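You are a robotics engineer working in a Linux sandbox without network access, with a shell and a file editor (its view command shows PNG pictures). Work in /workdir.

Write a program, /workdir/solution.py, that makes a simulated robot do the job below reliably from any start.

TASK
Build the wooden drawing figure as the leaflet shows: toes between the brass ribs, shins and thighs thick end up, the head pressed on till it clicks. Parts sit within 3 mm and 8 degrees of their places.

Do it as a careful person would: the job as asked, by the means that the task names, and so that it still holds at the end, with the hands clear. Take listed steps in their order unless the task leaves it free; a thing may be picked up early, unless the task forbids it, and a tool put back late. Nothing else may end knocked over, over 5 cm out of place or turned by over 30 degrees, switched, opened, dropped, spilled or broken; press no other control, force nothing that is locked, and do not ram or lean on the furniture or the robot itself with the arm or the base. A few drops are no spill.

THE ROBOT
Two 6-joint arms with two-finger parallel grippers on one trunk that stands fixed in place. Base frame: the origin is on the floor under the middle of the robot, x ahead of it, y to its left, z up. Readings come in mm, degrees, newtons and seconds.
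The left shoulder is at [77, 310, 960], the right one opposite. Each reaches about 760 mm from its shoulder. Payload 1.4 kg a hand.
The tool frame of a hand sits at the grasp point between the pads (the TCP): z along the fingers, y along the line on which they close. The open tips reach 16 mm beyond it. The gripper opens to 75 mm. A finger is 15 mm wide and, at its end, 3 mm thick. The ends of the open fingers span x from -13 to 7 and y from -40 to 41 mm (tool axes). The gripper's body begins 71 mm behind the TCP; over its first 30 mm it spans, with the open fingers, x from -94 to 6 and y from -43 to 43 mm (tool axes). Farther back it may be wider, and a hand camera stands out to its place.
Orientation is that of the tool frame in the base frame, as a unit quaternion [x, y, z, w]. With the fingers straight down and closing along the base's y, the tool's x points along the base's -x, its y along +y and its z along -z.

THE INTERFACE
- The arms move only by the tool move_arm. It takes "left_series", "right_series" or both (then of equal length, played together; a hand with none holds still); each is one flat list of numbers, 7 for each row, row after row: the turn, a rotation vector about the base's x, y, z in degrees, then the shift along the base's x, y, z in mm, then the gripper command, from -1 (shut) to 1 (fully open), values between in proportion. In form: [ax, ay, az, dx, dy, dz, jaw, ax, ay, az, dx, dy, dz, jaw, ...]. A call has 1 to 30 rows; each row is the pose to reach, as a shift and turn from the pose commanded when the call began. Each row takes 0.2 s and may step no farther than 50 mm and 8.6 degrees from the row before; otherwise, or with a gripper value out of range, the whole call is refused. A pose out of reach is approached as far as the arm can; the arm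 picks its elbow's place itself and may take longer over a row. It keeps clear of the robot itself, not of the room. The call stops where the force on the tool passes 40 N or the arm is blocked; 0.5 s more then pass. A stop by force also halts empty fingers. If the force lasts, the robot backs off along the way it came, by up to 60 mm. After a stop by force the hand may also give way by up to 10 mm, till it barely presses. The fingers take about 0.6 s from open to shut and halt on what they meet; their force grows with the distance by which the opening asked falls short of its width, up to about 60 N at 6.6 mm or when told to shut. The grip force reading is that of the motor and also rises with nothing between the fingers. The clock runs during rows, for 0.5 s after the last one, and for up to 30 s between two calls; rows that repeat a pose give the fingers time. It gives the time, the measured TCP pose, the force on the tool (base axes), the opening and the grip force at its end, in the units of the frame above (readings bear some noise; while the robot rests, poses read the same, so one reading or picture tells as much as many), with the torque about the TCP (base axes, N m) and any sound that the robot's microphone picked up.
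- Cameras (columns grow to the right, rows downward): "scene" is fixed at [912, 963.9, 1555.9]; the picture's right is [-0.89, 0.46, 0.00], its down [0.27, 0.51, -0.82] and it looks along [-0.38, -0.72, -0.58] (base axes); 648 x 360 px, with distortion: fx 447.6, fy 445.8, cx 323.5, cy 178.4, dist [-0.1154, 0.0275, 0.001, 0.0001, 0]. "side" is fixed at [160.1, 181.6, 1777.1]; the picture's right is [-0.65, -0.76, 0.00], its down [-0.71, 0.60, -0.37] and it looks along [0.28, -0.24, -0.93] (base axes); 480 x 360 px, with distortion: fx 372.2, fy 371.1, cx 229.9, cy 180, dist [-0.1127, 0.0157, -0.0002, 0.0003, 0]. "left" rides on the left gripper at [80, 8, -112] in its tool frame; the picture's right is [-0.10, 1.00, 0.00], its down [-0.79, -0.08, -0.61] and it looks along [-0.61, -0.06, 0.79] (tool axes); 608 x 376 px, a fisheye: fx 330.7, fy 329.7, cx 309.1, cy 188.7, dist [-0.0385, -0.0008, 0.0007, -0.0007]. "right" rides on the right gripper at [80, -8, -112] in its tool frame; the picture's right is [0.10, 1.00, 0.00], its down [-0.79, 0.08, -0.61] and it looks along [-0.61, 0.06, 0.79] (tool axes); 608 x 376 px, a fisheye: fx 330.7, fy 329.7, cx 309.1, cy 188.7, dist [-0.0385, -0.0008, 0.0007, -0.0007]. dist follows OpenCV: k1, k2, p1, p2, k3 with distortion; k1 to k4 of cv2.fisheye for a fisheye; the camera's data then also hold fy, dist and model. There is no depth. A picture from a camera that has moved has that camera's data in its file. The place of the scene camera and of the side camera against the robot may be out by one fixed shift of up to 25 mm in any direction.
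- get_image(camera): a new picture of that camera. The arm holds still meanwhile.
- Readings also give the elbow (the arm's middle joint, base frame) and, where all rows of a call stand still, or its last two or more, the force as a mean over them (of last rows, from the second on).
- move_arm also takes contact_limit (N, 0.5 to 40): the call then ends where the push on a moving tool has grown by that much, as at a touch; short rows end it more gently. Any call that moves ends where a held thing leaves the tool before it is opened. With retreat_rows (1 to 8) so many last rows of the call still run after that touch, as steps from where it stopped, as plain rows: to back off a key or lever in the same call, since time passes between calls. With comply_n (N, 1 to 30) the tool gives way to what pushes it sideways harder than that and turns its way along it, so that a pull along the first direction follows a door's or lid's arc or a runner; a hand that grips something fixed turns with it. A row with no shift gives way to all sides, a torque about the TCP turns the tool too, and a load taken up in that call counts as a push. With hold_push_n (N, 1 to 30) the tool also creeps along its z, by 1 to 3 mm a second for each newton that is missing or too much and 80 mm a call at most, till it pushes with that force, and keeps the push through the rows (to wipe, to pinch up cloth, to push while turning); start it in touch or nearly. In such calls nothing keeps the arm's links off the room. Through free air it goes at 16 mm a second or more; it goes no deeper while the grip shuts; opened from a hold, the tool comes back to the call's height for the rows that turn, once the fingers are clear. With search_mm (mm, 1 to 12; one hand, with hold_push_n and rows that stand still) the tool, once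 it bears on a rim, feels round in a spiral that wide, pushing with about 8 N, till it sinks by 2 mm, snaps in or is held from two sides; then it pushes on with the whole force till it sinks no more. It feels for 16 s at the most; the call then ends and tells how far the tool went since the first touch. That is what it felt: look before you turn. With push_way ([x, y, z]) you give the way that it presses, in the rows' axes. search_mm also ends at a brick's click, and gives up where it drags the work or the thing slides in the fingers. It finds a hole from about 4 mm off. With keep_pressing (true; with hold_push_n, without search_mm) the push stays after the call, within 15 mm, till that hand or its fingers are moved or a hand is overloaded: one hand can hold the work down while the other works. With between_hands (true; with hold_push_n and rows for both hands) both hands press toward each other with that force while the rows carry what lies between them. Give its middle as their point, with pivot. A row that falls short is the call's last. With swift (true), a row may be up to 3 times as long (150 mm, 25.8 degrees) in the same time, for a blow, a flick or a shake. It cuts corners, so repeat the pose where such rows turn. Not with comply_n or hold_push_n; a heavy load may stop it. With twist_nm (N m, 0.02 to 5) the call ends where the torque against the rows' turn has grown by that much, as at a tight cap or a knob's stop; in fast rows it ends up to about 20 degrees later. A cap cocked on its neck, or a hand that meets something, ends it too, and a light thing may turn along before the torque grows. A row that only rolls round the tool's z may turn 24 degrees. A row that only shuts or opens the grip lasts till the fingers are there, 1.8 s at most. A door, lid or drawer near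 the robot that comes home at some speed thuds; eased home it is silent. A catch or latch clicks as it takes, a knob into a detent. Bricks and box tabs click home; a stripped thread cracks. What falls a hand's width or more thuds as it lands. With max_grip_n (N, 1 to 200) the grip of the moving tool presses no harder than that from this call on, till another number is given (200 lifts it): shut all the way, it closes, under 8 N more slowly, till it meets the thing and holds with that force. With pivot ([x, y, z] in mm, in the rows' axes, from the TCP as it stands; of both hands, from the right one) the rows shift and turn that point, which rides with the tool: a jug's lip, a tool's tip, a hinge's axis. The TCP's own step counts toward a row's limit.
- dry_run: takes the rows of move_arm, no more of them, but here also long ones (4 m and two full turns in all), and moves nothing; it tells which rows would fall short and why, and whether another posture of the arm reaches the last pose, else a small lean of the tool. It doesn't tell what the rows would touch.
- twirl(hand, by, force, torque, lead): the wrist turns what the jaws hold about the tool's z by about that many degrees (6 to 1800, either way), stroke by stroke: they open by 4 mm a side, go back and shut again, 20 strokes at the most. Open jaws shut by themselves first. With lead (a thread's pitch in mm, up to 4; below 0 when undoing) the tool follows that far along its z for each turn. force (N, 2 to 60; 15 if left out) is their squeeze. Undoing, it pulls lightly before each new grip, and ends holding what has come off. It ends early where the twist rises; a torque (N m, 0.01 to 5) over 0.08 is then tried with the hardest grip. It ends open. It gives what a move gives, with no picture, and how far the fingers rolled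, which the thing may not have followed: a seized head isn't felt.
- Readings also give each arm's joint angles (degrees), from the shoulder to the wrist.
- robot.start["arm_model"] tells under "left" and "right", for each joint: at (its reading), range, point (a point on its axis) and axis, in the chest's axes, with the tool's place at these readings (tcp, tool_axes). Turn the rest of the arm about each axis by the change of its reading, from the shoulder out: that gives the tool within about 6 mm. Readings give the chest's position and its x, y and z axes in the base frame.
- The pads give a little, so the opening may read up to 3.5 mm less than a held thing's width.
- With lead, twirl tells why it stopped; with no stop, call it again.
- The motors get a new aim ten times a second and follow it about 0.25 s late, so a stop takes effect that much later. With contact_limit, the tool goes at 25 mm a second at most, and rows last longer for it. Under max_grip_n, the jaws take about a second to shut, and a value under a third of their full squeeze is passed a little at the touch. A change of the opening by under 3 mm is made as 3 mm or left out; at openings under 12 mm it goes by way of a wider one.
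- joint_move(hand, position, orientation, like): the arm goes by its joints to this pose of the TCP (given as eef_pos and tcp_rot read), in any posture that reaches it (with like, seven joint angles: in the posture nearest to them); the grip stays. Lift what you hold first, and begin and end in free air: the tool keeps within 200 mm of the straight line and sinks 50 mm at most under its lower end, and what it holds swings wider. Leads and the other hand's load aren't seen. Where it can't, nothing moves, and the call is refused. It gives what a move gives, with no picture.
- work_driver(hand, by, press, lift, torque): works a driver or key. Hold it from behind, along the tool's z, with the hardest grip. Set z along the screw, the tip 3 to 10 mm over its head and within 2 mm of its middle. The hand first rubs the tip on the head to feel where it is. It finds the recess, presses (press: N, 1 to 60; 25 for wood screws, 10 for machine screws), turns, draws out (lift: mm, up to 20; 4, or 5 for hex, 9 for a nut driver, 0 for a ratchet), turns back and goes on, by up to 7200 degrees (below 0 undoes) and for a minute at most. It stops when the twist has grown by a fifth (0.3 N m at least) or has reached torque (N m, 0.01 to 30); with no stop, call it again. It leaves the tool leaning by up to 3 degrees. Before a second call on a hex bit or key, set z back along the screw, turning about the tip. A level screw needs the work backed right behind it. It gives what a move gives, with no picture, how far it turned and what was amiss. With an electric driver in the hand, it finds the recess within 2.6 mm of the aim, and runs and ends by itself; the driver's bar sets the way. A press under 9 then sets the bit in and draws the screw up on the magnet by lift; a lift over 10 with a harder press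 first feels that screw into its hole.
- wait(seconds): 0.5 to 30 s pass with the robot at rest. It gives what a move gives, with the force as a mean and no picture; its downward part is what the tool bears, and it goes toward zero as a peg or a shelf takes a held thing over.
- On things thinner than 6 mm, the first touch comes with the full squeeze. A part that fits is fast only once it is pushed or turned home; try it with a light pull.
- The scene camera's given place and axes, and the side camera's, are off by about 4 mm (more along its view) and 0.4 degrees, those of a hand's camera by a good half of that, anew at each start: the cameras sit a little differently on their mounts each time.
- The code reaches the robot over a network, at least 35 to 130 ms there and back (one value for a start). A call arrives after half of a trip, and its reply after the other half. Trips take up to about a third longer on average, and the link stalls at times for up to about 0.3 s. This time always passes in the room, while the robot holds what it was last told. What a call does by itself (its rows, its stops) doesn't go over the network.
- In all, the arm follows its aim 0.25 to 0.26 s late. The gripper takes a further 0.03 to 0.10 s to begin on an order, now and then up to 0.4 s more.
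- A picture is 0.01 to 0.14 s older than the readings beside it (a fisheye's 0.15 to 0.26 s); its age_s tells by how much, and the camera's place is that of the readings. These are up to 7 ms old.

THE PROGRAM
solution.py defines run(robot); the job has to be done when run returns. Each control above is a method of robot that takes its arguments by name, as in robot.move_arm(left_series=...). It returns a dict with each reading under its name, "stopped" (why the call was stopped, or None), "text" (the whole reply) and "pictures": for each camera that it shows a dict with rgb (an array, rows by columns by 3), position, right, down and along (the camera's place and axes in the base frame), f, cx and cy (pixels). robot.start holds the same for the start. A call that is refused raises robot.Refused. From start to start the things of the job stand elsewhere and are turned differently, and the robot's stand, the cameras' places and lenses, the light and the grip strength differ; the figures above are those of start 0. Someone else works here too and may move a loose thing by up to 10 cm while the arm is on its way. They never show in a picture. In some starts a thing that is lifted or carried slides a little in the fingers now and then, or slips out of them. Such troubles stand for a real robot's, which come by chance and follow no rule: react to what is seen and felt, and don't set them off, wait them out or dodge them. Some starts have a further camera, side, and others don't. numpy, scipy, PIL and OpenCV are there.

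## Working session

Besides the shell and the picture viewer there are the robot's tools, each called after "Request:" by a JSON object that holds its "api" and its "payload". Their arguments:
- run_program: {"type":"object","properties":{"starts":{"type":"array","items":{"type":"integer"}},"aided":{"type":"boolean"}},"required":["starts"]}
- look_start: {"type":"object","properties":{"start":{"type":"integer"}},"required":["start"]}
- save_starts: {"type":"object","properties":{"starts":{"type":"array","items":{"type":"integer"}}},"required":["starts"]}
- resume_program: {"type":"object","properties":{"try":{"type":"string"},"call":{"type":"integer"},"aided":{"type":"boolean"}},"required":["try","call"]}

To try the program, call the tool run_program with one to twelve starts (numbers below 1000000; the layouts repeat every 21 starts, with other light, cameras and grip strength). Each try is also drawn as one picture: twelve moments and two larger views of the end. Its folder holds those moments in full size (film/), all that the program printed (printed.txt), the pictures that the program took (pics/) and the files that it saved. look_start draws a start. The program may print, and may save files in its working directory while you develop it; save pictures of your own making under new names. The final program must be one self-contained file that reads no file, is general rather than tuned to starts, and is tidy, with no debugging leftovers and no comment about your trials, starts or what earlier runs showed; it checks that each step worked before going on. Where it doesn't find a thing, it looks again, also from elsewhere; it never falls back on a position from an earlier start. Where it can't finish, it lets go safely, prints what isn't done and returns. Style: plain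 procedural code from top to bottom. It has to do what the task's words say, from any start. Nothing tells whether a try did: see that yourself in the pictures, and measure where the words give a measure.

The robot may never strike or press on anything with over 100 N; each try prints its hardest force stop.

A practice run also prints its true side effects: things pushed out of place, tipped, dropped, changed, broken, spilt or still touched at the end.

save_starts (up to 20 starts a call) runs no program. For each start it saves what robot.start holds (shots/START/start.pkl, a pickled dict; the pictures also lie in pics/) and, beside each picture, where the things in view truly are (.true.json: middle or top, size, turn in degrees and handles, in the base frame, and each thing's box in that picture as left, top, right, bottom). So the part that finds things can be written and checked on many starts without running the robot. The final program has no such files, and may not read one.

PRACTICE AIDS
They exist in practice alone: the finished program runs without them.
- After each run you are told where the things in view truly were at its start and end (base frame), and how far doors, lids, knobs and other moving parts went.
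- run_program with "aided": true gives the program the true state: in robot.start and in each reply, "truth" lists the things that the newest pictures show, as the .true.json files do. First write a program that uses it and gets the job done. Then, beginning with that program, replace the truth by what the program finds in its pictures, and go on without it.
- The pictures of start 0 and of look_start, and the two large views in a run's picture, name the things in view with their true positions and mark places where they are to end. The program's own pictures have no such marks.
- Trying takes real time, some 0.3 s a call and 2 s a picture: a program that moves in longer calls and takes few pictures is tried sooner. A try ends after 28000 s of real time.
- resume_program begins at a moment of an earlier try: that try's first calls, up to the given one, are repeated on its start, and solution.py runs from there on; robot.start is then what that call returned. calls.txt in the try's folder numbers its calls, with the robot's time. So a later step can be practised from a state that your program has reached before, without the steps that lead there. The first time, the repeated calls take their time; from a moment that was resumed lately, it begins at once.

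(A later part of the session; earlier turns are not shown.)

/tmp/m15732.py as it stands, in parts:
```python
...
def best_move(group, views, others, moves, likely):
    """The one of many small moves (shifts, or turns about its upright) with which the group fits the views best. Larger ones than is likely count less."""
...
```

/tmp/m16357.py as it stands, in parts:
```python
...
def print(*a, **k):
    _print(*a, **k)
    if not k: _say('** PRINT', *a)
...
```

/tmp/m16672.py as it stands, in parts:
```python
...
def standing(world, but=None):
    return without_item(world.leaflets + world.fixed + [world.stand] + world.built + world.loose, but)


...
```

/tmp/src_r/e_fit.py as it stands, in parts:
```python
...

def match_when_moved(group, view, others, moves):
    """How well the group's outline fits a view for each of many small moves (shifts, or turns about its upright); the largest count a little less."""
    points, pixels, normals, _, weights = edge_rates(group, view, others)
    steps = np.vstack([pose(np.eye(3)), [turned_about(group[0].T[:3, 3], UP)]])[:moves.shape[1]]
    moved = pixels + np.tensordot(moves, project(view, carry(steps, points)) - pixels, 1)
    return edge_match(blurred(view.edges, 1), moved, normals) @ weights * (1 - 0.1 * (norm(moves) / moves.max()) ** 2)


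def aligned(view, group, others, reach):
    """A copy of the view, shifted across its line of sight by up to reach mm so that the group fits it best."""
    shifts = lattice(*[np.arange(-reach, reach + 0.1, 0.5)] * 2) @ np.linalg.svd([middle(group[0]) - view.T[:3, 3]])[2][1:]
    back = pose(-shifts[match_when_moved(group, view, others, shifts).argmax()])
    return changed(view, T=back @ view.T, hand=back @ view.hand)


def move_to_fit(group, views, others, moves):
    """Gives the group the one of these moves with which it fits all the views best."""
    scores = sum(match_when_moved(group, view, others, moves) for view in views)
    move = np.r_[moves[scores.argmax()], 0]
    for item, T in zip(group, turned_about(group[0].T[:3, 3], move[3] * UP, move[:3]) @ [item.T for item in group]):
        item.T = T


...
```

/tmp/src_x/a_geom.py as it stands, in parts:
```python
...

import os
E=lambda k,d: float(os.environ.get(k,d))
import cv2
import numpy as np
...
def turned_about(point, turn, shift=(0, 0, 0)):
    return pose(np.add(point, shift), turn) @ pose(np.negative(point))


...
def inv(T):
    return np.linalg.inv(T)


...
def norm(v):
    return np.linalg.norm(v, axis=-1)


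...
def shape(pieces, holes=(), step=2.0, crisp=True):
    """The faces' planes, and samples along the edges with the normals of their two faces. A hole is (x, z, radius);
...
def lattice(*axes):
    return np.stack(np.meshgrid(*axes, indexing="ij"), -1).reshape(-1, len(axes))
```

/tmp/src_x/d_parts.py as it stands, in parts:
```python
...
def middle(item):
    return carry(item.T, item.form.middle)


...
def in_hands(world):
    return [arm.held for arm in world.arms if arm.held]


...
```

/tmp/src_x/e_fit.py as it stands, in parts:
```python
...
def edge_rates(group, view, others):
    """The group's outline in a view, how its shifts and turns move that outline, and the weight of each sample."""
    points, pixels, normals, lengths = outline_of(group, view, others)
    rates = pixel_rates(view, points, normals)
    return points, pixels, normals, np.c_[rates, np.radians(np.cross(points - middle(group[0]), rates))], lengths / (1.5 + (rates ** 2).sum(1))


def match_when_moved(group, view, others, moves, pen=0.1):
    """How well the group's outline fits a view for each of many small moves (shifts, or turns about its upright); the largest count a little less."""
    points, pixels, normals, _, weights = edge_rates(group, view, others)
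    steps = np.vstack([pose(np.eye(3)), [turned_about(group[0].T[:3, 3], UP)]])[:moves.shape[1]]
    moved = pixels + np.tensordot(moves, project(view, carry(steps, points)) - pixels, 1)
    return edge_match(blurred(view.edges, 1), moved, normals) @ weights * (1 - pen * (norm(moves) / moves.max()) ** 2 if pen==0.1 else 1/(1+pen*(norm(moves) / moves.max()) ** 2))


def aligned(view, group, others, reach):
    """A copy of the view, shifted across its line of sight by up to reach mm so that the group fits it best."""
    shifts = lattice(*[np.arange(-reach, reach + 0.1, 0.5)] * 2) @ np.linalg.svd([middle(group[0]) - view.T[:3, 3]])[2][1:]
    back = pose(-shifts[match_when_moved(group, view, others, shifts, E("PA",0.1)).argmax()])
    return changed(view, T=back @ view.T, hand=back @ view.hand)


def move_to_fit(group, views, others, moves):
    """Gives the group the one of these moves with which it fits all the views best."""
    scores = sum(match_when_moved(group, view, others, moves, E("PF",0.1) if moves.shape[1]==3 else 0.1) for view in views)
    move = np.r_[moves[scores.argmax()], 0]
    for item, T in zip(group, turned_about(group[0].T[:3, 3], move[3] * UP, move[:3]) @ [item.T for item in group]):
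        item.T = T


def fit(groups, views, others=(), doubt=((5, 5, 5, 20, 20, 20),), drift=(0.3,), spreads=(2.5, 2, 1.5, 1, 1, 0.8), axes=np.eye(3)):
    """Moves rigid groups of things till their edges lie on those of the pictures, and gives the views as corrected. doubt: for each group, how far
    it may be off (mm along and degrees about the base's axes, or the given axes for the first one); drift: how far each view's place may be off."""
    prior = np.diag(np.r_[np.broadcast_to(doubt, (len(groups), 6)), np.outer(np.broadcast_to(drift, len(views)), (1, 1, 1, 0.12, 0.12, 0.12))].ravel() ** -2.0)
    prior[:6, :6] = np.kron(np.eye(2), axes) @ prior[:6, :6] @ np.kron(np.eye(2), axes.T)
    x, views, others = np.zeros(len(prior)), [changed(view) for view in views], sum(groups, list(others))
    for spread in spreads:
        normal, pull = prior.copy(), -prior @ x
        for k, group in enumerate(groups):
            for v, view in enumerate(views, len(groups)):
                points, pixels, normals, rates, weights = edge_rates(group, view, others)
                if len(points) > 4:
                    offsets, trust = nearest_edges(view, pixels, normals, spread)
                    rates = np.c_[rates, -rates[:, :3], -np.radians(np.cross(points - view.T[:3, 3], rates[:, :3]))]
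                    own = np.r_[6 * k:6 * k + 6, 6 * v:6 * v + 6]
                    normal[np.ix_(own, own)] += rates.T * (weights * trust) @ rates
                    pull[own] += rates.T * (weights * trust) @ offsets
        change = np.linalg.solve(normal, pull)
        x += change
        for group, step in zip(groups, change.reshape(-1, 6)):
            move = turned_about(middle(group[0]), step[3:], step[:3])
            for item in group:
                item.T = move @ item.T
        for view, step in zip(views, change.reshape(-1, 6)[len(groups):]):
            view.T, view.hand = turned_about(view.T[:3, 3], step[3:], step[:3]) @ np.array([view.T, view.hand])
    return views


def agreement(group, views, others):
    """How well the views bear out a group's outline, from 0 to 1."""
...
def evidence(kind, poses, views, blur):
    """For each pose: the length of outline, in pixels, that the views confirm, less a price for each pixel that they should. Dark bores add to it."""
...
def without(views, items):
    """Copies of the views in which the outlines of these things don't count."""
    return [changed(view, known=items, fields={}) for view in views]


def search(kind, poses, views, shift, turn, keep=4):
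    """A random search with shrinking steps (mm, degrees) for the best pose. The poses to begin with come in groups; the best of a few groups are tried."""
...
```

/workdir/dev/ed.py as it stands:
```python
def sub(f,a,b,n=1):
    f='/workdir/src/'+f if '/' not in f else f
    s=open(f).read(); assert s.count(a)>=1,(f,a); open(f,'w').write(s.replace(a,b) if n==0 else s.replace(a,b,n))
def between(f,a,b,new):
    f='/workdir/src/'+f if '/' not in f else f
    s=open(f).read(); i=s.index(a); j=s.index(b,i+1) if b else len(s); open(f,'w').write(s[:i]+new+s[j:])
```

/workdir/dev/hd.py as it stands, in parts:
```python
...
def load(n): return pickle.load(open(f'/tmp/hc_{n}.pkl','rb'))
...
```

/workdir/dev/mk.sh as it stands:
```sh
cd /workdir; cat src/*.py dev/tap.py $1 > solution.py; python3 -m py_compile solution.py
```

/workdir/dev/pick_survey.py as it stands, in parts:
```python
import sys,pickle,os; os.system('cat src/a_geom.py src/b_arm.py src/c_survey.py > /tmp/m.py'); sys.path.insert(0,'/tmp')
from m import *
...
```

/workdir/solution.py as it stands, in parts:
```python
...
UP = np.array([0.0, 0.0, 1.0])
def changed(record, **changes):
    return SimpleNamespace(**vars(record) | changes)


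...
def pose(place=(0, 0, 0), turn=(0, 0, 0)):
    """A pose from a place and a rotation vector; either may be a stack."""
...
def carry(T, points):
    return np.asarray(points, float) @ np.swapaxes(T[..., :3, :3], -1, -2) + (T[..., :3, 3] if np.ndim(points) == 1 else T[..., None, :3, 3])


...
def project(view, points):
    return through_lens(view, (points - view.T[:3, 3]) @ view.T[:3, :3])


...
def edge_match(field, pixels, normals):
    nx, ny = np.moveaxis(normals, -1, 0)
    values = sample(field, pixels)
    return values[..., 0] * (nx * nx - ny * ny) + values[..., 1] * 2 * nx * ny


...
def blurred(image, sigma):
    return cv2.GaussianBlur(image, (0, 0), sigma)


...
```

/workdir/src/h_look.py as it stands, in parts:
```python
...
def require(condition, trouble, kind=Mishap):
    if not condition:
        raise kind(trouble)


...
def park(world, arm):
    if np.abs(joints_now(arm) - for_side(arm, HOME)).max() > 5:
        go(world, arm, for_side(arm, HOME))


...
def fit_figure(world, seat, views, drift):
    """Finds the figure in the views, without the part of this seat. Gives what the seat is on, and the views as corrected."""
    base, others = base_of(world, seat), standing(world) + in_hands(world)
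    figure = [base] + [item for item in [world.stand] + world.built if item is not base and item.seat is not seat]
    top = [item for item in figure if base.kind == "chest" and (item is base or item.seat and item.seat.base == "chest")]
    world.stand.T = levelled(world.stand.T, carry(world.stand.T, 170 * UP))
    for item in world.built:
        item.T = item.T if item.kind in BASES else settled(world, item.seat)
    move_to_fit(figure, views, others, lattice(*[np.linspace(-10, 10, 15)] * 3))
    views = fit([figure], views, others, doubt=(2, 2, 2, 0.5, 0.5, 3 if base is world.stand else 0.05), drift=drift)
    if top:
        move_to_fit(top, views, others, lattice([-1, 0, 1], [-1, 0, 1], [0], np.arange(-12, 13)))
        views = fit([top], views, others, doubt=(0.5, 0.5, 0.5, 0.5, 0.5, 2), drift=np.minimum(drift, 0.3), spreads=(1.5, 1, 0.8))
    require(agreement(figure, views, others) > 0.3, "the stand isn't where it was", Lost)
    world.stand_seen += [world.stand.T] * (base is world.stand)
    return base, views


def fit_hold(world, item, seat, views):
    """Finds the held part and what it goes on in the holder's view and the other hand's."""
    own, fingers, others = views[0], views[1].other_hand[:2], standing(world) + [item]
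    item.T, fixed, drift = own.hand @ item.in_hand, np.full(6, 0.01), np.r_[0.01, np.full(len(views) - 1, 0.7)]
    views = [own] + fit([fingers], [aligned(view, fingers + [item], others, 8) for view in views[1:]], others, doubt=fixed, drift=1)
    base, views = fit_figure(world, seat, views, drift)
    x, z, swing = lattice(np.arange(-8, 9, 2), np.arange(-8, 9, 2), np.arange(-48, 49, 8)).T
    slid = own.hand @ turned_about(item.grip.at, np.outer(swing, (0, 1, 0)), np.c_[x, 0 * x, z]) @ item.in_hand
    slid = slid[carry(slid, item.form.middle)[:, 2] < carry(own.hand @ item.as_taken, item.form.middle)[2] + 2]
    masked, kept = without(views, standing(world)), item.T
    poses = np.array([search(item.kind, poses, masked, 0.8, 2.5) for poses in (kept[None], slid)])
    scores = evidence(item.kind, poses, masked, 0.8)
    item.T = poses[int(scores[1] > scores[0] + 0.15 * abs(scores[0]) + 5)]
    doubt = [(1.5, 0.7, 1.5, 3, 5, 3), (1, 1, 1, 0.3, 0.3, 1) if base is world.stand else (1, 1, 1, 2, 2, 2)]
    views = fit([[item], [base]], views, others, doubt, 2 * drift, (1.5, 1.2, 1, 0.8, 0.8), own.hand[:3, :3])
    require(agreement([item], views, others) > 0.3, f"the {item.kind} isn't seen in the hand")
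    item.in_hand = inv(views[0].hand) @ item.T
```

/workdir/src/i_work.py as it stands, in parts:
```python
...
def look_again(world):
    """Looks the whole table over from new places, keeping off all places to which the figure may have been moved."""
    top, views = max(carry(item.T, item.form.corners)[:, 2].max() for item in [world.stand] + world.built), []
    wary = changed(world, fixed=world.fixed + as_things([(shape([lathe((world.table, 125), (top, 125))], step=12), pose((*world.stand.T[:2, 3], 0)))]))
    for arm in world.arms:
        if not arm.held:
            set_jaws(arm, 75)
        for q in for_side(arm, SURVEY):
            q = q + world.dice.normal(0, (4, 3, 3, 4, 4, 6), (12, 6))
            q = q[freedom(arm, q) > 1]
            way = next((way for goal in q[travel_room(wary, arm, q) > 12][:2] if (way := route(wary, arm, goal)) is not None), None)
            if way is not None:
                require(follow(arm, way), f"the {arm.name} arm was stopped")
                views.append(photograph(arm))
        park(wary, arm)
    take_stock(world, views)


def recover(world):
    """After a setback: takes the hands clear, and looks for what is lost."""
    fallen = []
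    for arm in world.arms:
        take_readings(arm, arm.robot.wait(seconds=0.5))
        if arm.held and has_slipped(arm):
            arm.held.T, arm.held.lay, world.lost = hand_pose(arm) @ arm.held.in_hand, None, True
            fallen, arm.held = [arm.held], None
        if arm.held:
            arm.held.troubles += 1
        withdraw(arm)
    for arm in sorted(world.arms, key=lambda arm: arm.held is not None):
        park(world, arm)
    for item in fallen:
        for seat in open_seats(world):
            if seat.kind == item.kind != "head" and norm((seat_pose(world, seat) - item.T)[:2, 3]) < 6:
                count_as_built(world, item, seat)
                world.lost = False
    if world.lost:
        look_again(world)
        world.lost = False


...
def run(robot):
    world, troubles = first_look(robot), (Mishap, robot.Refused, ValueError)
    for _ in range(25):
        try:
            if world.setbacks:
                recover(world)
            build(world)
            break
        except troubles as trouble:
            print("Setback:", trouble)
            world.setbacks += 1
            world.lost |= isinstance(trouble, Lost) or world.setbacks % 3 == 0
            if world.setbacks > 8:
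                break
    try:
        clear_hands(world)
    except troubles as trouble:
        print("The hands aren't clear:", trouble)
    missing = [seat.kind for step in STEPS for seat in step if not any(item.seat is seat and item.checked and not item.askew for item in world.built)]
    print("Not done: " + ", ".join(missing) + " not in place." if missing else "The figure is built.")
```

```bash
cd /workdir; python3 - <<'E'
import sys,shutil; sys.path.insert(0,'dev')
from ed import *
between('h_look.py','def fit_hold(',None,'''def slid_poses(item, hand):
    """Poses into which a part may have sunk and swung in the fingers since it was taken."""
    x, z, swing = lattice(np.arange(-26, 27, 2), np.arange(-26, 27, 2), np.arange(-48, 49, 8)).T
    shifts = np.c_[x, 0 * x, z]
    way = shifts @ hand[:3, :3].T
    likely = (norm(way[:, :2]) < 3) & (way[:, 2] < 2) & (way[:, 2] > -0.7 * item.form.radius)
    return hand @ turned_about(item.grip.at, np.outer(swing, (0, 1, 0)), shifts)[likely] @ item.as_taken


def fit_hold(world, item, seat, views):
    """Finds the held part and what it goes on in the holder's view and the other hand's. The part counts as slid only where that fits clearly better."""
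    own, fingers, others = views[0], views[1].other_hand[:2], standing(world) + [item]
    item.T, fixed, drift = own.hand @ item.in_hand, np.full(6, 0.01), np.r_[0.01, np.full(len(views) - 1, 0.7)]
    views = [own] + fit([fingers], [aligned(view, fingers + [item], others, 8) for view in views[1:]], others, doubt=fixed, drift=1)
    base, views = fit_figure(world, seat, views, drift)
    masked, base_pose, trials = without(views, standing(world)), base.T, []
    poses = np.array([search(item.kind, poses, masked, 0.8, 2.5) for poses in (item.T[None], slid_poses(item, own.hand))])
    doubt = [(1.5, 0.7, 1.5, 3, 5, 3), (1, 1, 1, 0.3, 0.3, 1) if base is world.stand else (1, 1, 1, 2, 2, 2)]
    for T in poses[:1 + evidence(item.kind, poses, masked, 0.8).argmax()]:
        item.T, base.T = T, base_pose
        fitted = fit([[item], [base]], views, others, doubt, 2 * drift, (1.5, 1.2, 1, 0.8, 0.8), own.hand[:3, :3])
        trials.append((agreement([item], fitted, others) - 0.03 * len(trials), item.T, base.T))
    seen, item.T, base.T = max(trials, key=lambda trial: trial[0])
    require(seen > 0.3, f"the {item.kind} isn't seen in the hand")
    item.in_hand = inv(own.hand) @ item.T
''')
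shutil.rmtree('/tmp/src_x'); shutil.copytree('src','/tmp/src_x')
X='/tmp/src_x/'
sub(X+'h_look.py','''    require(seen > 0.3, f"the {item.kind} isn't seen in the hand")
    item.in_hand = inv(own.hand) @ item.T''','''    item.in_hand = inv(own.hand) @ item.T
    return seen''')
sub(X+'a_geom.py','import cv2','import os\nE=lambda k,d: float(os.environ.get(k,d))\nimport cv2')
sub(X+'e_fit.py','def match_when_moved(group, view, others, moves):','def match_when_moved(group, view, others, moves, pen=0.1):')
sub(X+'e_fit.py','(1 - 0.1 * (norm(moves) / moves.max()) ** 2)','(1 - pen * (norm(moves) / moves.max()) ** 2 if pen==0.1 else 1/(1+pen*(norm(moves) / moves.max()) ** 2))')
sub(X+'e_fit.py','match_when_moved(group, view, others, shifts).argmax()','match_when_moved(group, view, others, shifts, E("PA",0.1)).argmax()')
sub(X+'e_fit.py','match_when_moved(group, view, others, moves) for view','match_when_moved(group, view, others, moves, E("PF",0.1) if moves.shape[1]==3 else 0.1) for view')
E
cat > dev/hg.py <<'E'
import pickle,sys,numpy as np
L=lambda n:pickle.load(open(f'/tmp/hc_{n}.pkl','rb'))
Rs=[L(n) for n in sys.argv[1:] if n[0]!='-']; B=[f for f in Rs[0] if all(f in R for R in Rs)]
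for R in Rs:
    ok=[R[f] for f in B if R[f]]; on=[np.hypot(*r['off'][:2]) for r in ok if r['off'][2]<-4]
    print(len(ok),'a %.3f'%np.mean([r['a'] for r in ok]),'a<.4:',sum(r['a']<.4 for r in ok),'on',len(on),'med %.2f'%np.median(on),'>2:',sum(o>2 for o in on),'>3:',sum(o>3 for o in on),'swing>10:',sum(r['swing']>10 for r in ok),'moved>4:',sum(np.linalg.norm(r['moved'])>4 for r in ok))
if '-l' in sys.argv:
  for f in B:
    rs=[R[f] for R in Rs]
    if all(rs) and any(r['swing']>12 or np.linalg.norm(r['slid'])>5 or r['a']<.33 for r in rs): print('%-26s'%f[5:-4],' | '.join('%.2f %2.0f° %4.1f'%(r['a'],r['swing'],np.linalg.norm(r['slid'])) for r in rs))
E
export SRC=/tmp/src_x OMP_NUM_THREADS=1; python3 dev/hc.py t; PA=0.5 PF=0.3 timeout 300 python3 dev/hc.py t_p; python3 dev/hg.py sl t t_p -l
```

```text
703 a 0.550 a<.4: 16 on 314 med 0.93 >2: 42 >3: 8 swing>10: 15 moved>4: 32
703 a 0.551 a<.4: 18 on 314 med 0.91 >2: 43 >3: 8 swing>10: 16 moved>4: 32
703 a 0.551 a<.4: 17 on 314 med 0.89 >2: 39 >3: 6 swing>10: 17 moved>4: 24
034_start17/h0376_ball     0.45 13°  1.6 | 0.49  1°  0.8 | 0.49  1°  1.2
034_start17/h0388_ball     0.51  5°  0.9 | 0.57 16°  2.1 | 0.57 16°  2.1
034_start17/h0696_ball     0.43 25°  3.1 | 0.40 25°  3.1 | 0.39  0°  2.9
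034_start17/h0706_ball     0.27  4°  1.0 | 0.30 11°  0.3 | 0.30 11°  2.0
034_start17/h0719_ball     0.29  9°  1.7 | 0.32 27°  3.0 | 0.33 27°  3.1
034_start17/h0821_ball     0.55  9°  3.7 | 0.57 14°  3.9 | 0.57 14°  3.9
034_start17/h0905_pelvis   0.52  3°  8.8 | 0.49  3°  8.8 | 0.49  3°  8.8
034_start4/h0693_ball      0.47 42°  1.2 | 0.44 42°  1.2 | 0.28 36°  2.7
034_start4/h1067_head      0.50 13°  1.4 | 0.57  6°  1.1 | 0.56  6°  1.2
036_start12/h0812_ball     0.54 28°  1.2 | 0.51 28°  1.2 | 0.52 28°  1.1
036_start12/h0823_ball     0.52 20°  2.5 | 0.49 20°  2.5 | 0.49 20°  2.5
036_start12/h0847_ball     0.34  1°  0.5 | 0.34  1°  0.5 | 0.30 23°  2.8
036_start2/h0878_waist     0.54 23°  3.1 | 0.51 23°  3.1 | 0.50 25°  3.4
037_start10/h0900_waist    0.34  5°  1.0 | 0.34  5°  1.0 | 0.53 28°  5.8
037_start10/h0928_waist    0.49 32°  8.7 | 0.46 32°  8.7 | 0.50 32°  7.7
037_start10/h0953_waist    0.32 31°  1.9 | 0.52  1°  0.9 | 0.52  1°  0.9
037_start10/h0965_waist    0.37  3°  1.1 | 0.37  3°  1.1 | 0.47 33°  2.5
037_start10/h0979_waist    0.50 29°  2.0 | 0.47 29°  2.0 | 0.47 29°  2.0
037_start7/h0701_ball      0.42 23°  9.9 | 0.39 23°  9.9 | 0.42 22° 10.4
037_start9/h0476_ball      0.43 15°  1.5 | 0.50  2°  0.9 | 0.51  2°  0.9
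037_start9/h0487_ball      0.55 15°  1.2 | 0.55 15°  1.2 | 0.55 15°  1.2
038_start14/h0876_chest    0.40  1°  5.9 | 0.38  0°  1.1 | 0.38  0°  1.1
038_start19/h0622_ball     0.44 14°  0.5 | 0.47  4°  0.6 | 0.47  4°  0.6
038_start19/h0909_chest    0.50  6° 24.8 | 0.47  6° 24.8 | 0.47  6° 24.8
038_start19/h0923_chest    0.15  9°  9.6 | 0.14  3°  1.1 | 0.15  4°  1.5
```

```bash
cd /workdir; python3 - <<'E'
import sys,shutil; sys.path.insert(0,'dev')
from ed import *
between('e_fit.py','def match_when_moved','def fit(groups','''def best_move(group, views, others, moves, doubt):
    """The one of many small moves (shifts, or turns about its upright) with which a group fits the views best. A move of the doubt's size counts half."""
    steps, scores = np.vstack([pose(np.eye(3)), [turned_about(group[0].T[:3, 3], UP)]])[:moves.shape[1]], 0
    for view in views:
        points, pixels, normals, _, weights = edge_rates(group, view, others)
        moved = pixels + np.tensordot(moves, project(view, carry(steps, points)) - pixels, 1)
        scores += edge_match(blurred(view.edges, 1), moved, normals) @ weights
    return moves[(scores / (1 + (norm(moves) / doubt) ** 2)).argmax()]


def aligned(view, group, others, reach):
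    """A copy of the view, shifted across its line of sight by up to reach mm so that the group fits it best."""
    shifts = lattice(*[np.arange(-reach, reach + 0.1, 0.5)] * 2) @ np.linalg.svd([middle(group[0]) - view.T[:3, 3]])[2][1:]
    back = pose(-best_move(group, [view], others, shifts, 12))
    return changed(view, T=back @ view.T, hand=back @ view.hand)


def move_to_fit(group, views, others, moves, doubt):
    move = np.r_[best_move(group, views, others, moves, doubt), 0]
    for item, T in zip(group, turned_about(group[0].T[:3, 3], move[3] * UP, move[:3]) @ [item.T for item in group]):
        item.T = T


''')
sub('h_look.py','lattice(*[np.linspace(-10, 10, 15)] * 3))','lattice(*[np.linspace(-10, 10, 15)] * 3), 18)')
sub('h_look.py','np.arange(-12, 13)))','np.arange(-12, 13)), 36)')
sub('i_work.py','''    for arm in sorted(world.arms, key=lambda arm: arm.held is not None):
        park(world, arm)
    for item in fallen:''','''    for arm in world.arms:
        if not arm.held:
            park(world, arm)
    for item in fallen:''')
sub('i_work.py','or world.setbacks % 3 == 0','or world.setbacks % 3 == 0 and not in_hands(world)')
sub('i_work.py','"""After a setback: takes the hands clear, and looks for what is lost."""','"""After a setback: takes the hands clear, and looks for what is lost. A hand that holds a part stays over the table."""')
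E
grep -n "aligned(\|move_to_fit(" src/*.py; git -C /workdir status 2>/dev/null | head -1; sed -n 1,60p src/d_parts.py | cut -c1-200 | head -0; sh dev/mk.sh; python3 -m pyflakes solution.py 2>/dev/null | head; python3 dev/he.py 038_start19/h0909 037_start10/h0900 037_start10/h0953 034_start17/h0719 034_start17/h0388 036_start12/h0833 2>&1 | tail -3
```

```text
src/e_fit.py:33:def aligned(view, group, others, reach):
src/e_fit.py:40:def move_to_fit(group, views, others, moves, doubt):
src/h_look.py:156:    move_to_fit(figure, views, others, lattice(*[np.linspace(-10, 10, 15)] * 3), 18)
src/h_look.py:159:        move_to_fit(top, views, others, lattice([-1, 0, 1], [-1, 0, 1], [0], np.arange(-12, 13)), 36)
src/h_look.py:179:    views = [own] + fit([fingers], [aligned(view, fingers + [item], others, 8) for view in views[1:]], others, doubt=fixed, drift=1)
src/i_work.py:31:    seen = fit([[item]], [aligned(view, [item], standing(world), 6)] + earlier, standing(world), doubt=(1, 1, 1, 0.1, 0.1, 2), drift=1)[0]
    ims.append(np.hstack([crop(v,[it,m.base_of(w,seat)],o,m.middle(it)-6*m.UP,max(it.form.radius*1.1,14)+12) for v in V])); names.append(p+' %.2f'%a)
                                                                                                                                           ~~~~~~~^~
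TypeError: must be real number, not NoneType
```

```bash
cd /workdir && ls && ls runs | tail -12 && wc -l src/*.py && sh dev/mk.sh && python3 -m py_compile solution.py && echo ok
```

```text
__pycache__
cases
dev
pics
runs
shots
solution.py
src
start0
tab.py
tab2.py
trace.txt
036_start8
037_start0
037_start10
037_start5
037_start7
037_start9
038_start11
038_start14
038_start18
038_start19
038_start20
tmp
   251 src/a_geom.py
   163 src/b_arm.py
   168 src/c_survey.py
   118 src/d_parts.py
   153 src/e_fit.py
   196 src/f_find.py
   309 src/g_plan.py
   190 src/h_look.py
   392 src/i_work.py
  1940 total
ok
```

```bash
cd /workdir && rm -rf /tmp/src_v8 && cp -r src /tmp/src_v8 && cat src/i_work.py
```

```text
# ---------------------------------------------------------------- taking, setting down, threading and pressing

SQUEEZE = 45


def draw_off(arm, item):
    """Sets a gripped part straight on its pin or rod and draws it off in short pulls. The soft arm yields aslant, so each pull aims that way
    to give an upright force. Where the part binds, it is let down again."""
    hand, height, binds = hand_pose(arm), 0, 0
    lever = levers(links(arm, joints_now(arm)), item.T[:3, 3])[:, :3]
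    slant = lever.T * (GIVE + FLEX) @ lever @ UP
    while height < item.rise - HOVER:
        aim = pose(4 * slant / slant[2]) @ raised(straightened(item, hand), height)
        lag = -glide(arm, aim, raised(aim, 6), pace=3, free=False)[2]
        height, binds = height + 10 - lag, binds + max(lag - 4.5, 0)
        if binds > 7:
            glide(arm, hand, pace=3, free=False)
            raise Mishap(f"the {item.kind} binds in this grip")


def reach_for(world, plan):
    """Puts the open jaws round a part, aiming by a last picture on the way. Gives the hand's pose."""
    arm, item, hand, way = plan.arm, plan.item, plan.start, way_off(plan.item.kind, plan.grip, plan.start)
    distance = item.rise if way is UP else RISE
    park(world, other_arm(world, arm))
    ready_jaws(world, arm, plan.grip.width + SLACK)
    go(world, arm, joints_for(arm, pose(distance * way) @ hand))
    view, before, earlier, item.views = photograph(arm), middle(item), item.views, None
    seen = fit([[item]], [aligned(view, [item], standing(world), 6)] + earlier, standing(world), doubt=(1, 1, 1, 0.1, 0.1, 2), drift=1)[0]
    require(agreement([item], [seen], standing(world)) > 0.3, f"the {item.kind} has moved")
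    item.T = pose(carry(view.hand @ inv(seen.hand), middle(item)) - middle(item)) @ item.T
    hand, arm.gripped = pose(middle(item) - before) @ hand, plan.grip.width
    note_way_out(arm, hand, distance, way)
    close_in(arm, pose(5 * way) @ hand, 1.5, way)
    require(norm(glide(arm, hand, pace=3)) < 6, f"the hand met something beside the {item.kind}")
    return hand


def take(world, plan):
    arm, item, hand = plan.arm, plan.item, reach_for(world, plan)
    set_jaws(arm, 0, max_grip_n=SQUEEZE)
    item.in_hand = item.as_taken = pose((0, -(inv(hand_pose(arm)) @ hand)[1, 3], 0)) @ inv(hand_pose(arm)) @ item.T
    require(max(plan.grip.width - 5, 1.5) < arm.width < plan.grip.width + 2, f"the {item.kind} isn't gripped as planned")
    if on_pin(item):
        draw_off(arm, item)
    note_way_out(arm, hand, item.rise)
    arm.held, arm.gripped, item.grip, item.lay, item.troubles, item.rise, item.seat = item, arm.width, plan.grip, item.T, 0, RISE, None
    world.loose, world.vacated = without_item(world.loose, item), world.vacated + [middle(item)]
    withdraw(arm)


def has_slipped(arm):
    return arm.width < 0.35 * arm.gripped


def let_go(plan, slack=SLACK):
    arm, way = plan.arm, way_off(plan.item.kind, plan.grip, plan.end)
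    require(not has_slipped(arm), f"the {plan.item.kind} has slipped out", Lost)
    set_jaws(arm, plan.grip.width + slack)
    arm.held, plan.item.lay = None, None
    if way is not UP:
        note_way_out(arm, hand_pose(arm), RISE, way)


def set_down(world, plan):
    arm, item, hand = plan.arm, plan.item, plan.end
    go(world, arm, joints_for(arm, raised(hand, RISE)))
    note_way_out(arm, hand, RISE)
    glide(arm, raised(hand, 10))
    glide(arm, raised(hand, -1), pace=3)
    let_go(plan)
    item.T, item.moves = hand @ item.in_hand, item.moves + 1
    world.loose.append(item)
    withdraw(arm)


def sight_in(world, plan):
    """Measures the held part and what it goes on with both cameras. Gives the hand's pose at the seat, and the part's way from there."""
    arm, item, seat, helper, own = plan.arm, plan.item, plan.seat, other_arm(world, plan.arm), photograph(plan.arm)
    require(not has_slipped(arm), f"the {item.kind} has slipped out", Lost)
    item.T = own.hand @ item.in_hand
    views = look_twice(world, helper, item, [own], carry(seat_pose(world, seat), lattice((-3, 3), (-3, 3), seat.lift - np.array([-1, 5, 10]))))
    park(world, helper)
    fit_hold(world, item, seat, views)
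    goal = nearest_fit(item, seat_pose(world, seat))
    return goal @ inv(item.in_hand), (item.T - goal)[:3, 3]


def as_planned(plan, hand):
    in_reach = freedom(plan.arm, joints_for(plan.arm, raised(hand, (plan.stop, plan.seat.lift + HOVER)))).min() > -2
    return in_reach and norm((hand - plan.end)[:3, 3]) < 10 and norm(turn_of(hand @ inv(plan.end))) < 10


def onto_tip(world, arm, hand):
    """Lowers the held part past the hand's pose at the tip; where it is blocked, tries again a little to the side."""
    for aim in (hand, pose(np.r_[world.dice.normal(0, 0.6, 2), 0]) @ hand):
        close_in(arm, raised(aim, 2.5), 1)
        glide(arm, raised(aim, -4), pace=3)
        if glide(arm, raised(aim, -10), pace=3)[2] < 6.5:
            return
        glide(arm, raised(hand_pose(arm), 8))
    glide(arm, raised(hand, HOVER))


def thread(world, plan):
    """Puts the held part on its rod or pin. Tells whether it did; it doesn't where the part lies in the hand otherwise than planned."""
    arm, item, lift, hand = plan.arm, plan.item, plan.seat.lift, plan.end
    go(world, arm, joints_for(arm, raised(hand, lift + HOVER)))
    note_way_out(arm, hand, lift + HOVER)
    for attempt in range(5):
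        hand, off = sight_in(world, plan)
        if off[2] < lift - 4 and norm(off[:2]) < 4:
            break
        require(attempt < 4, f"the {item.kind} doesn't go on")
        withdraw(arm)
        if not as_planned(plan, hand):
            return False
        note_way_out(arm, hand, lift + HOVER)
        onto_tip(world, arm, raised(hand, lift))
    hand = seat_pose(world, plan.seat, True) @ inv(seat_pose(world, plan.seat)) @ hand
    for height in np.arange(plan.stop + 0.5, off[2], 30)[::-1]:
        if glide(arm, raised(hand, height))[2] > 5:
            break
    let_go(plan)
    return True


def press_on(world, plan):
    """Presses the held head onto the neck till it is heard to click. Tells whether it did, as thread does."""
    arm = plan.arm
    for force in (20, 26, 30):
        go(world, arm, joints_for(arm, raised(plan.end, HOVER)))
        note_way_out(arm, plan.end, RISE)
        for attempt in range(4):
            hand, off = sight_in(world, plan)
            if not as_planned(plan, hand):
                return False
            if attempt and norm(off[:2]) < 0.7 + 0.4 * attempt:
                break
            close_in(arm, raised(hand, 4), 0.7)
        glide(arm, raised(hand, -1), pace=3)
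        rest, neck = arm.aim, seat_pose(world, plan.seat)[:3, 3]
        pressing = bear_down(arm, rest, neck, np.r_[np.linspace(0, force, 12), force, force])
        clicked = any(word in arm.reply.get("heard", "") for word in ("snap", "click"))
        if pressing:
            bear_down(arm, rest, neck, np.r_[np.linspace(force, 0, 8), 0, 0])
        if clicked:
            let_go(plan, 30)
            return True
    raise Mishap("the head doesn't click")


def count_as_built(world, item, seat):
    if item.kind == "head":
        doubt_all(world, "arm")
    item.T, item.seat, item.checked, item.nudges = settled(world, seat), seat, False, 0
    world.built.append(item)


# ---------------------------------------------------------------- checking and straightening

LEEWAY = {"foot": (4.5, 3.2), "pelvis": (7, 4), "chest": (3, 8), "arm": (7, 8)}  # degrees of twist and of tilt


def doubt_all(world, kind):
    for item in world.built:
        item.checked &= item.kind != kind


def crookedness(world, item):
    """How far a seated part is turned from its place, as a share of its leeway."""
    goal = settled(world, item.seat)
    return np.divide((abs(turn_of(item.T @ inv(goal))[2]), angle(item.T[:3, 2], goal[:3, 2])), LEEWAY.get(item.kind, np.inf)).max()


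def nudge(world, plan):
    """Pushes a part straight. Pushed at an arm, it is the chest that turns."""
    arm, item, base = plan.arm, plan.item, base_of(world, plan.item.seat)
    item.nudges += 1
    doubt_all(world, item.kind)
    hand = reach_for(world, plan)
    glide(arm, plan.end @ inv(plan.start) @ hand, pace=1.5, free=False)
    glide(arm, hand, pace=3, free=False)
    if item.kind == "arm":
        base.T = base.T @ spin("z", -twist(world, base))
    withdraw(arm)


def find_seated(world, item):
    """Finds a part that should be in its seat, with two more views where the first two leave a doubt. Gives how high it sits, if it is there."""
    arm, seat, views = nearest_arm(world, item), item.seat, []
    twists = [0] if item.kind in ROUND else np.arange(-180, 180, 10) if item.kind == "foot" else np.arange(-12, 13, 4)
    park(world, other_arm(world, arm))
    ready_jaws(world, arm, 75)
    for heights in ([0], np.arange(0, seat.lift + 1, 3)):
        item.T = settled(world, seat)
        base, views = fit_figure(world, seat, look_twice(world, arm, item, views), 0.7)
        goal = settled(world, seat)
        item.T = search(item.kind, raised(goal, heights)[:, None] @ spin("z", twists), without(views, standing(world, item)), 1, 4)
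        item.views = fit([[item]], views, standing(world), doubt=(2, 2, 2, 5, 5, 8), drift=0.3)[-2:]
        height = (item.T - goal)[2, 3] * (item.kind != "head") if agreement([item], item.views, standing(world)) > 0.3 else np.inf
        if height < 4 and max(crookedness(world, other) for other in [item] + [base] * (item.kind == "arm")) < 1:
            break
    return height


def check_seat(world, item):
    """Makes sure that a part has sunk into its seat and sits straight. One that is askew is nudged; if that is no use, it counts as loose again."""
    height = find_seated(world, item)
    crooked = crookedness(world, base_of(world, item.seat) if item.kind == "arm" else item)
    if height < 4 and crooked > 1 and item.kind in NUDGES and item.nudges < 4 and (plan := plan_nudge(world, item)):
        nudge(world, plan)
    elif height < 4 and crookedness(world, item) < 1.3:
        item.T = item.T if item.kind in BASES else settled(world, item.seat)
        item.views, item.checked, item.askew, world.setbacks = None, True, crooked > 1.5, 0
    else:
        world.built = without_item(world.built, item)
        require(height < np.inf, f"the {item.kind} isn't in its seat", Lost)
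        item.rise = max(item.seat.lift + HOVER - height, RISE)
        world.loose.append(item)
        raise Mishap(f"the {item.kind} doesn't sit right")


# ---------------------------------------------------------------- deciding what to do next

def best_plan(world, item, seats, detours):
    """The cheapest plan to one of the seats, counting what the other seat will cost the part's twin."""
    twins, choices = [other for other in without_item(world.loose, item) if other.kind == item.kind not in ROUND], []
    for seat in seats:
        if plan := plan_move(world, item, seat, detours):
            rest = [plan_move(world, twin, other, 0) for twin in twins for other in without_item(seats, seat)]
            choices.append((plan.cost + sum(then.cost if then else 20 for then in rest), plan))
    return min(choices, key=lambda choice: choice[0])[1] if choices else None


def examined(world, item):
    if not item.views:
        examine(world, item)
    return item


def plan_for_held(world, item, seats):
    """The held part goes on to its seat if it can and hasn't failed to twice; else it goes back on the table."""
    onward = seats if item.kind == seats[0].kind else []
    plan = item.troubles < 2 and (best_plan(world, item, onward, 0) or best_plan(world, item, onward, 1)) or plan_move(world, item, None, 0)
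    if not plan:
        item.in_hand, item.troubles = inv(item.grip.T), -1
    return plan


def plan_ahead(world):
    """A move that an upper part needs before the figure grows too tall to reach past."""
    for step in STEPS[6:8] + STEPS[9:]:
        later = foreseen(world, step)
        for item in [item for item in world.loose if item.kind == step[0].kind and item.moves < 3]:
            if not plan_move(later, examined(world, item), step[0], 0):
                if plan := plan_move(world, item, step[0], 1, later) or plan_move(world, item, step[0], 2, later):
                    return plan
    return None


def plan_for_loose(world, seats):
    """The plan for the part that gets to one of these seats with the fewest stops, else for a neighbour that is in its way."""
    items = sorted((item for item in world.loose if item.kind == seats[0].kind), key=lambda item: item.seat is None)
    require(items, f"no {seats[0].kind} is to be seen", Lost)
    items = items[:1] if items[0].seat else items
    for detours in range(3):
        for item in items:
            if plan := best_plan(world, examined(world, item), seats, detours):
                return plan
    for item in [item for item in items if not plan_move(world, item, None, 0)]:
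        for other in sorted(without_item(world.loose, item), key=lambda other: norm(middle(other) - middle(item)))[:4]:
            if plan_move(changed(world, loose=without_item(world.loose, other)), item, None, 0):
                if plan := plan_move(world, examined(world, other), None, 0):
                    return plan
    return None


def advance(world, seats):
    """Brings a part to one of these seats, or at least nearer to that."""
    if in_hands(world):
        plan = plan_for_held(world, in_hands(world)[0], seats)
    else:
        plan = seats[0].kind == "pelvis" and plan_ahead(world) or plan_for_loose(world, seats)
    require(plan, f"no grip gets a {seats[0].kind} to its place")
    if not plan.arm.held:
        take(world, plan)
    if not plan.seat:
        set_down(world, plan)
    elif (thread if plan.seat.lift else press_on)(world, plan):
        count_as_built(world, plan.item, plan.seat)
        withdraw(plan.arm)


# ---------------------------------------------------------------- the job

def first_look(robot):
    arms = [new_arm(robot, name) for name in ("left", "right")]
    views = survey(arms)
    calibrate(arms, views)
    world = SimpleNamespace(arms=arms, mats=level(arms, views), stand=thing("stand", np.eye(4)), stand_seen=[], fixed=[], built=[], loose=[], vacated=[], refuted=[],
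                            setbacks=0, lost=False, dice=np.random.default_rng(0))
    world.table = world.mats[0].T[2, 3]
    world.leaflets = find_leaflets(world, views)
    take_stock(world, views)
    return world


def look_again(world):
    """Looks the whole table over from new places, keeping off all places to which the figure may have been moved."""
    top, views = max(carry(item.T, item.form.corners)[:, 2].max() for item in [world.stand] + world.built), []
    wary = changed(world, fixed=world.fixed + as_things([(shape([lathe((world.table, 125), (top, 125))], step=12), pose((*world.stand.T[:2, 3], 0)))]))
    for arm in world.arms:
        if not arm.held:
            set_jaws(arm, 75)
        for q in for_side(arm, SURVEY):
            q = q + world.dice.normal(0, (4, 3, 3, 4, 4, 6), (12, 6))
            q = q[freedom(arm, q) > 1]
            way = next((way for goal in q[travel_room(wary, arm, q) > 12][:2] if (way := route(wary, arm, goal)) is not None), None)
            if way is not None:
                require(follow(arm, way), f"the {arm.name} arm was stopped")
                views.append(photograph(arm))
        park(wary, arm)
    take_stock(world, views)


def recover(world):
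    """After a setback: takes the hands clear, and looks for what is lost. A hand that holds a part stays over the table."""
    fallen = []
    for arm in world.arms:
        take_readings(arm, arm.robot.wait(seconds=0.5))
        if arm.held and has_slipped(arm):
            arm.held.T, arm.held.lay, world.lost = hand_pose(arm) @ arm.held.in_hand, None, True
            fallen, arm.held = [arm.held], None
        if arm.held:
            arm.held.troubles += 1
        withdraw(arm)
    for arm in world.arms:
        if not arm.held:
            park(world, arm)
    for item in fallen:
        for seat in open_seats(world):
            if seat.kind == item.kind != "head" and norm((seat_pose(world, seat) - item.T)[:2, 3]) < 6:
                count_as_built(world, item, seat)
                world.lost = False
    if world.lost:
        look_again(world)
        world.lost = False


def build(world):
    """Works through the leaflet's steps, checking each before the next."""
    for _ in range(80):
        if unchecked := [item for item in world.built if not item.checked]:
            check_seat(world, unchecked[-1])
        elif seats := open_seats(world):
            advance(world, seats)
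        else:
            return
    raise Mishap("the work gets no further")


def clear_hands(world):
    for arm in world.arms:
        if arm.held and not has_slipped(arm) and (plan := plan_move(world, arm.held, None, 0)):
            set_down(world, plan)
    for arm in world.arms:
        park(world, arm)


def run(robot):
    world, troubles = first_look(robot), (Mishap, robot.Refused, ValueError)
    for _ in range(25):
        try:
            if world.setbacks:
                recover(world)
            build(world)
            break
        except troubles as trouble:
            print("Setback:", trouble)
            world.setbacks += 1
            world.lost |= isinstance(trouble, Lost) or world.setbacks % 3 == 0 and not in_hands(world)
            if world.setbacks > 8:
                break
    try:
        clear_hands(world)
    except troubles as trouble:
        print("The hands aren't clear:", trouble)
    missing = [seat.kind for step in STEPS for seat in step if not any(item.seat is seat and item.checked and not item.askew for item in world.built)]
    print("Not done: " + ", ".join(missing) + " not in place." if missing else "The figure is built.")
```

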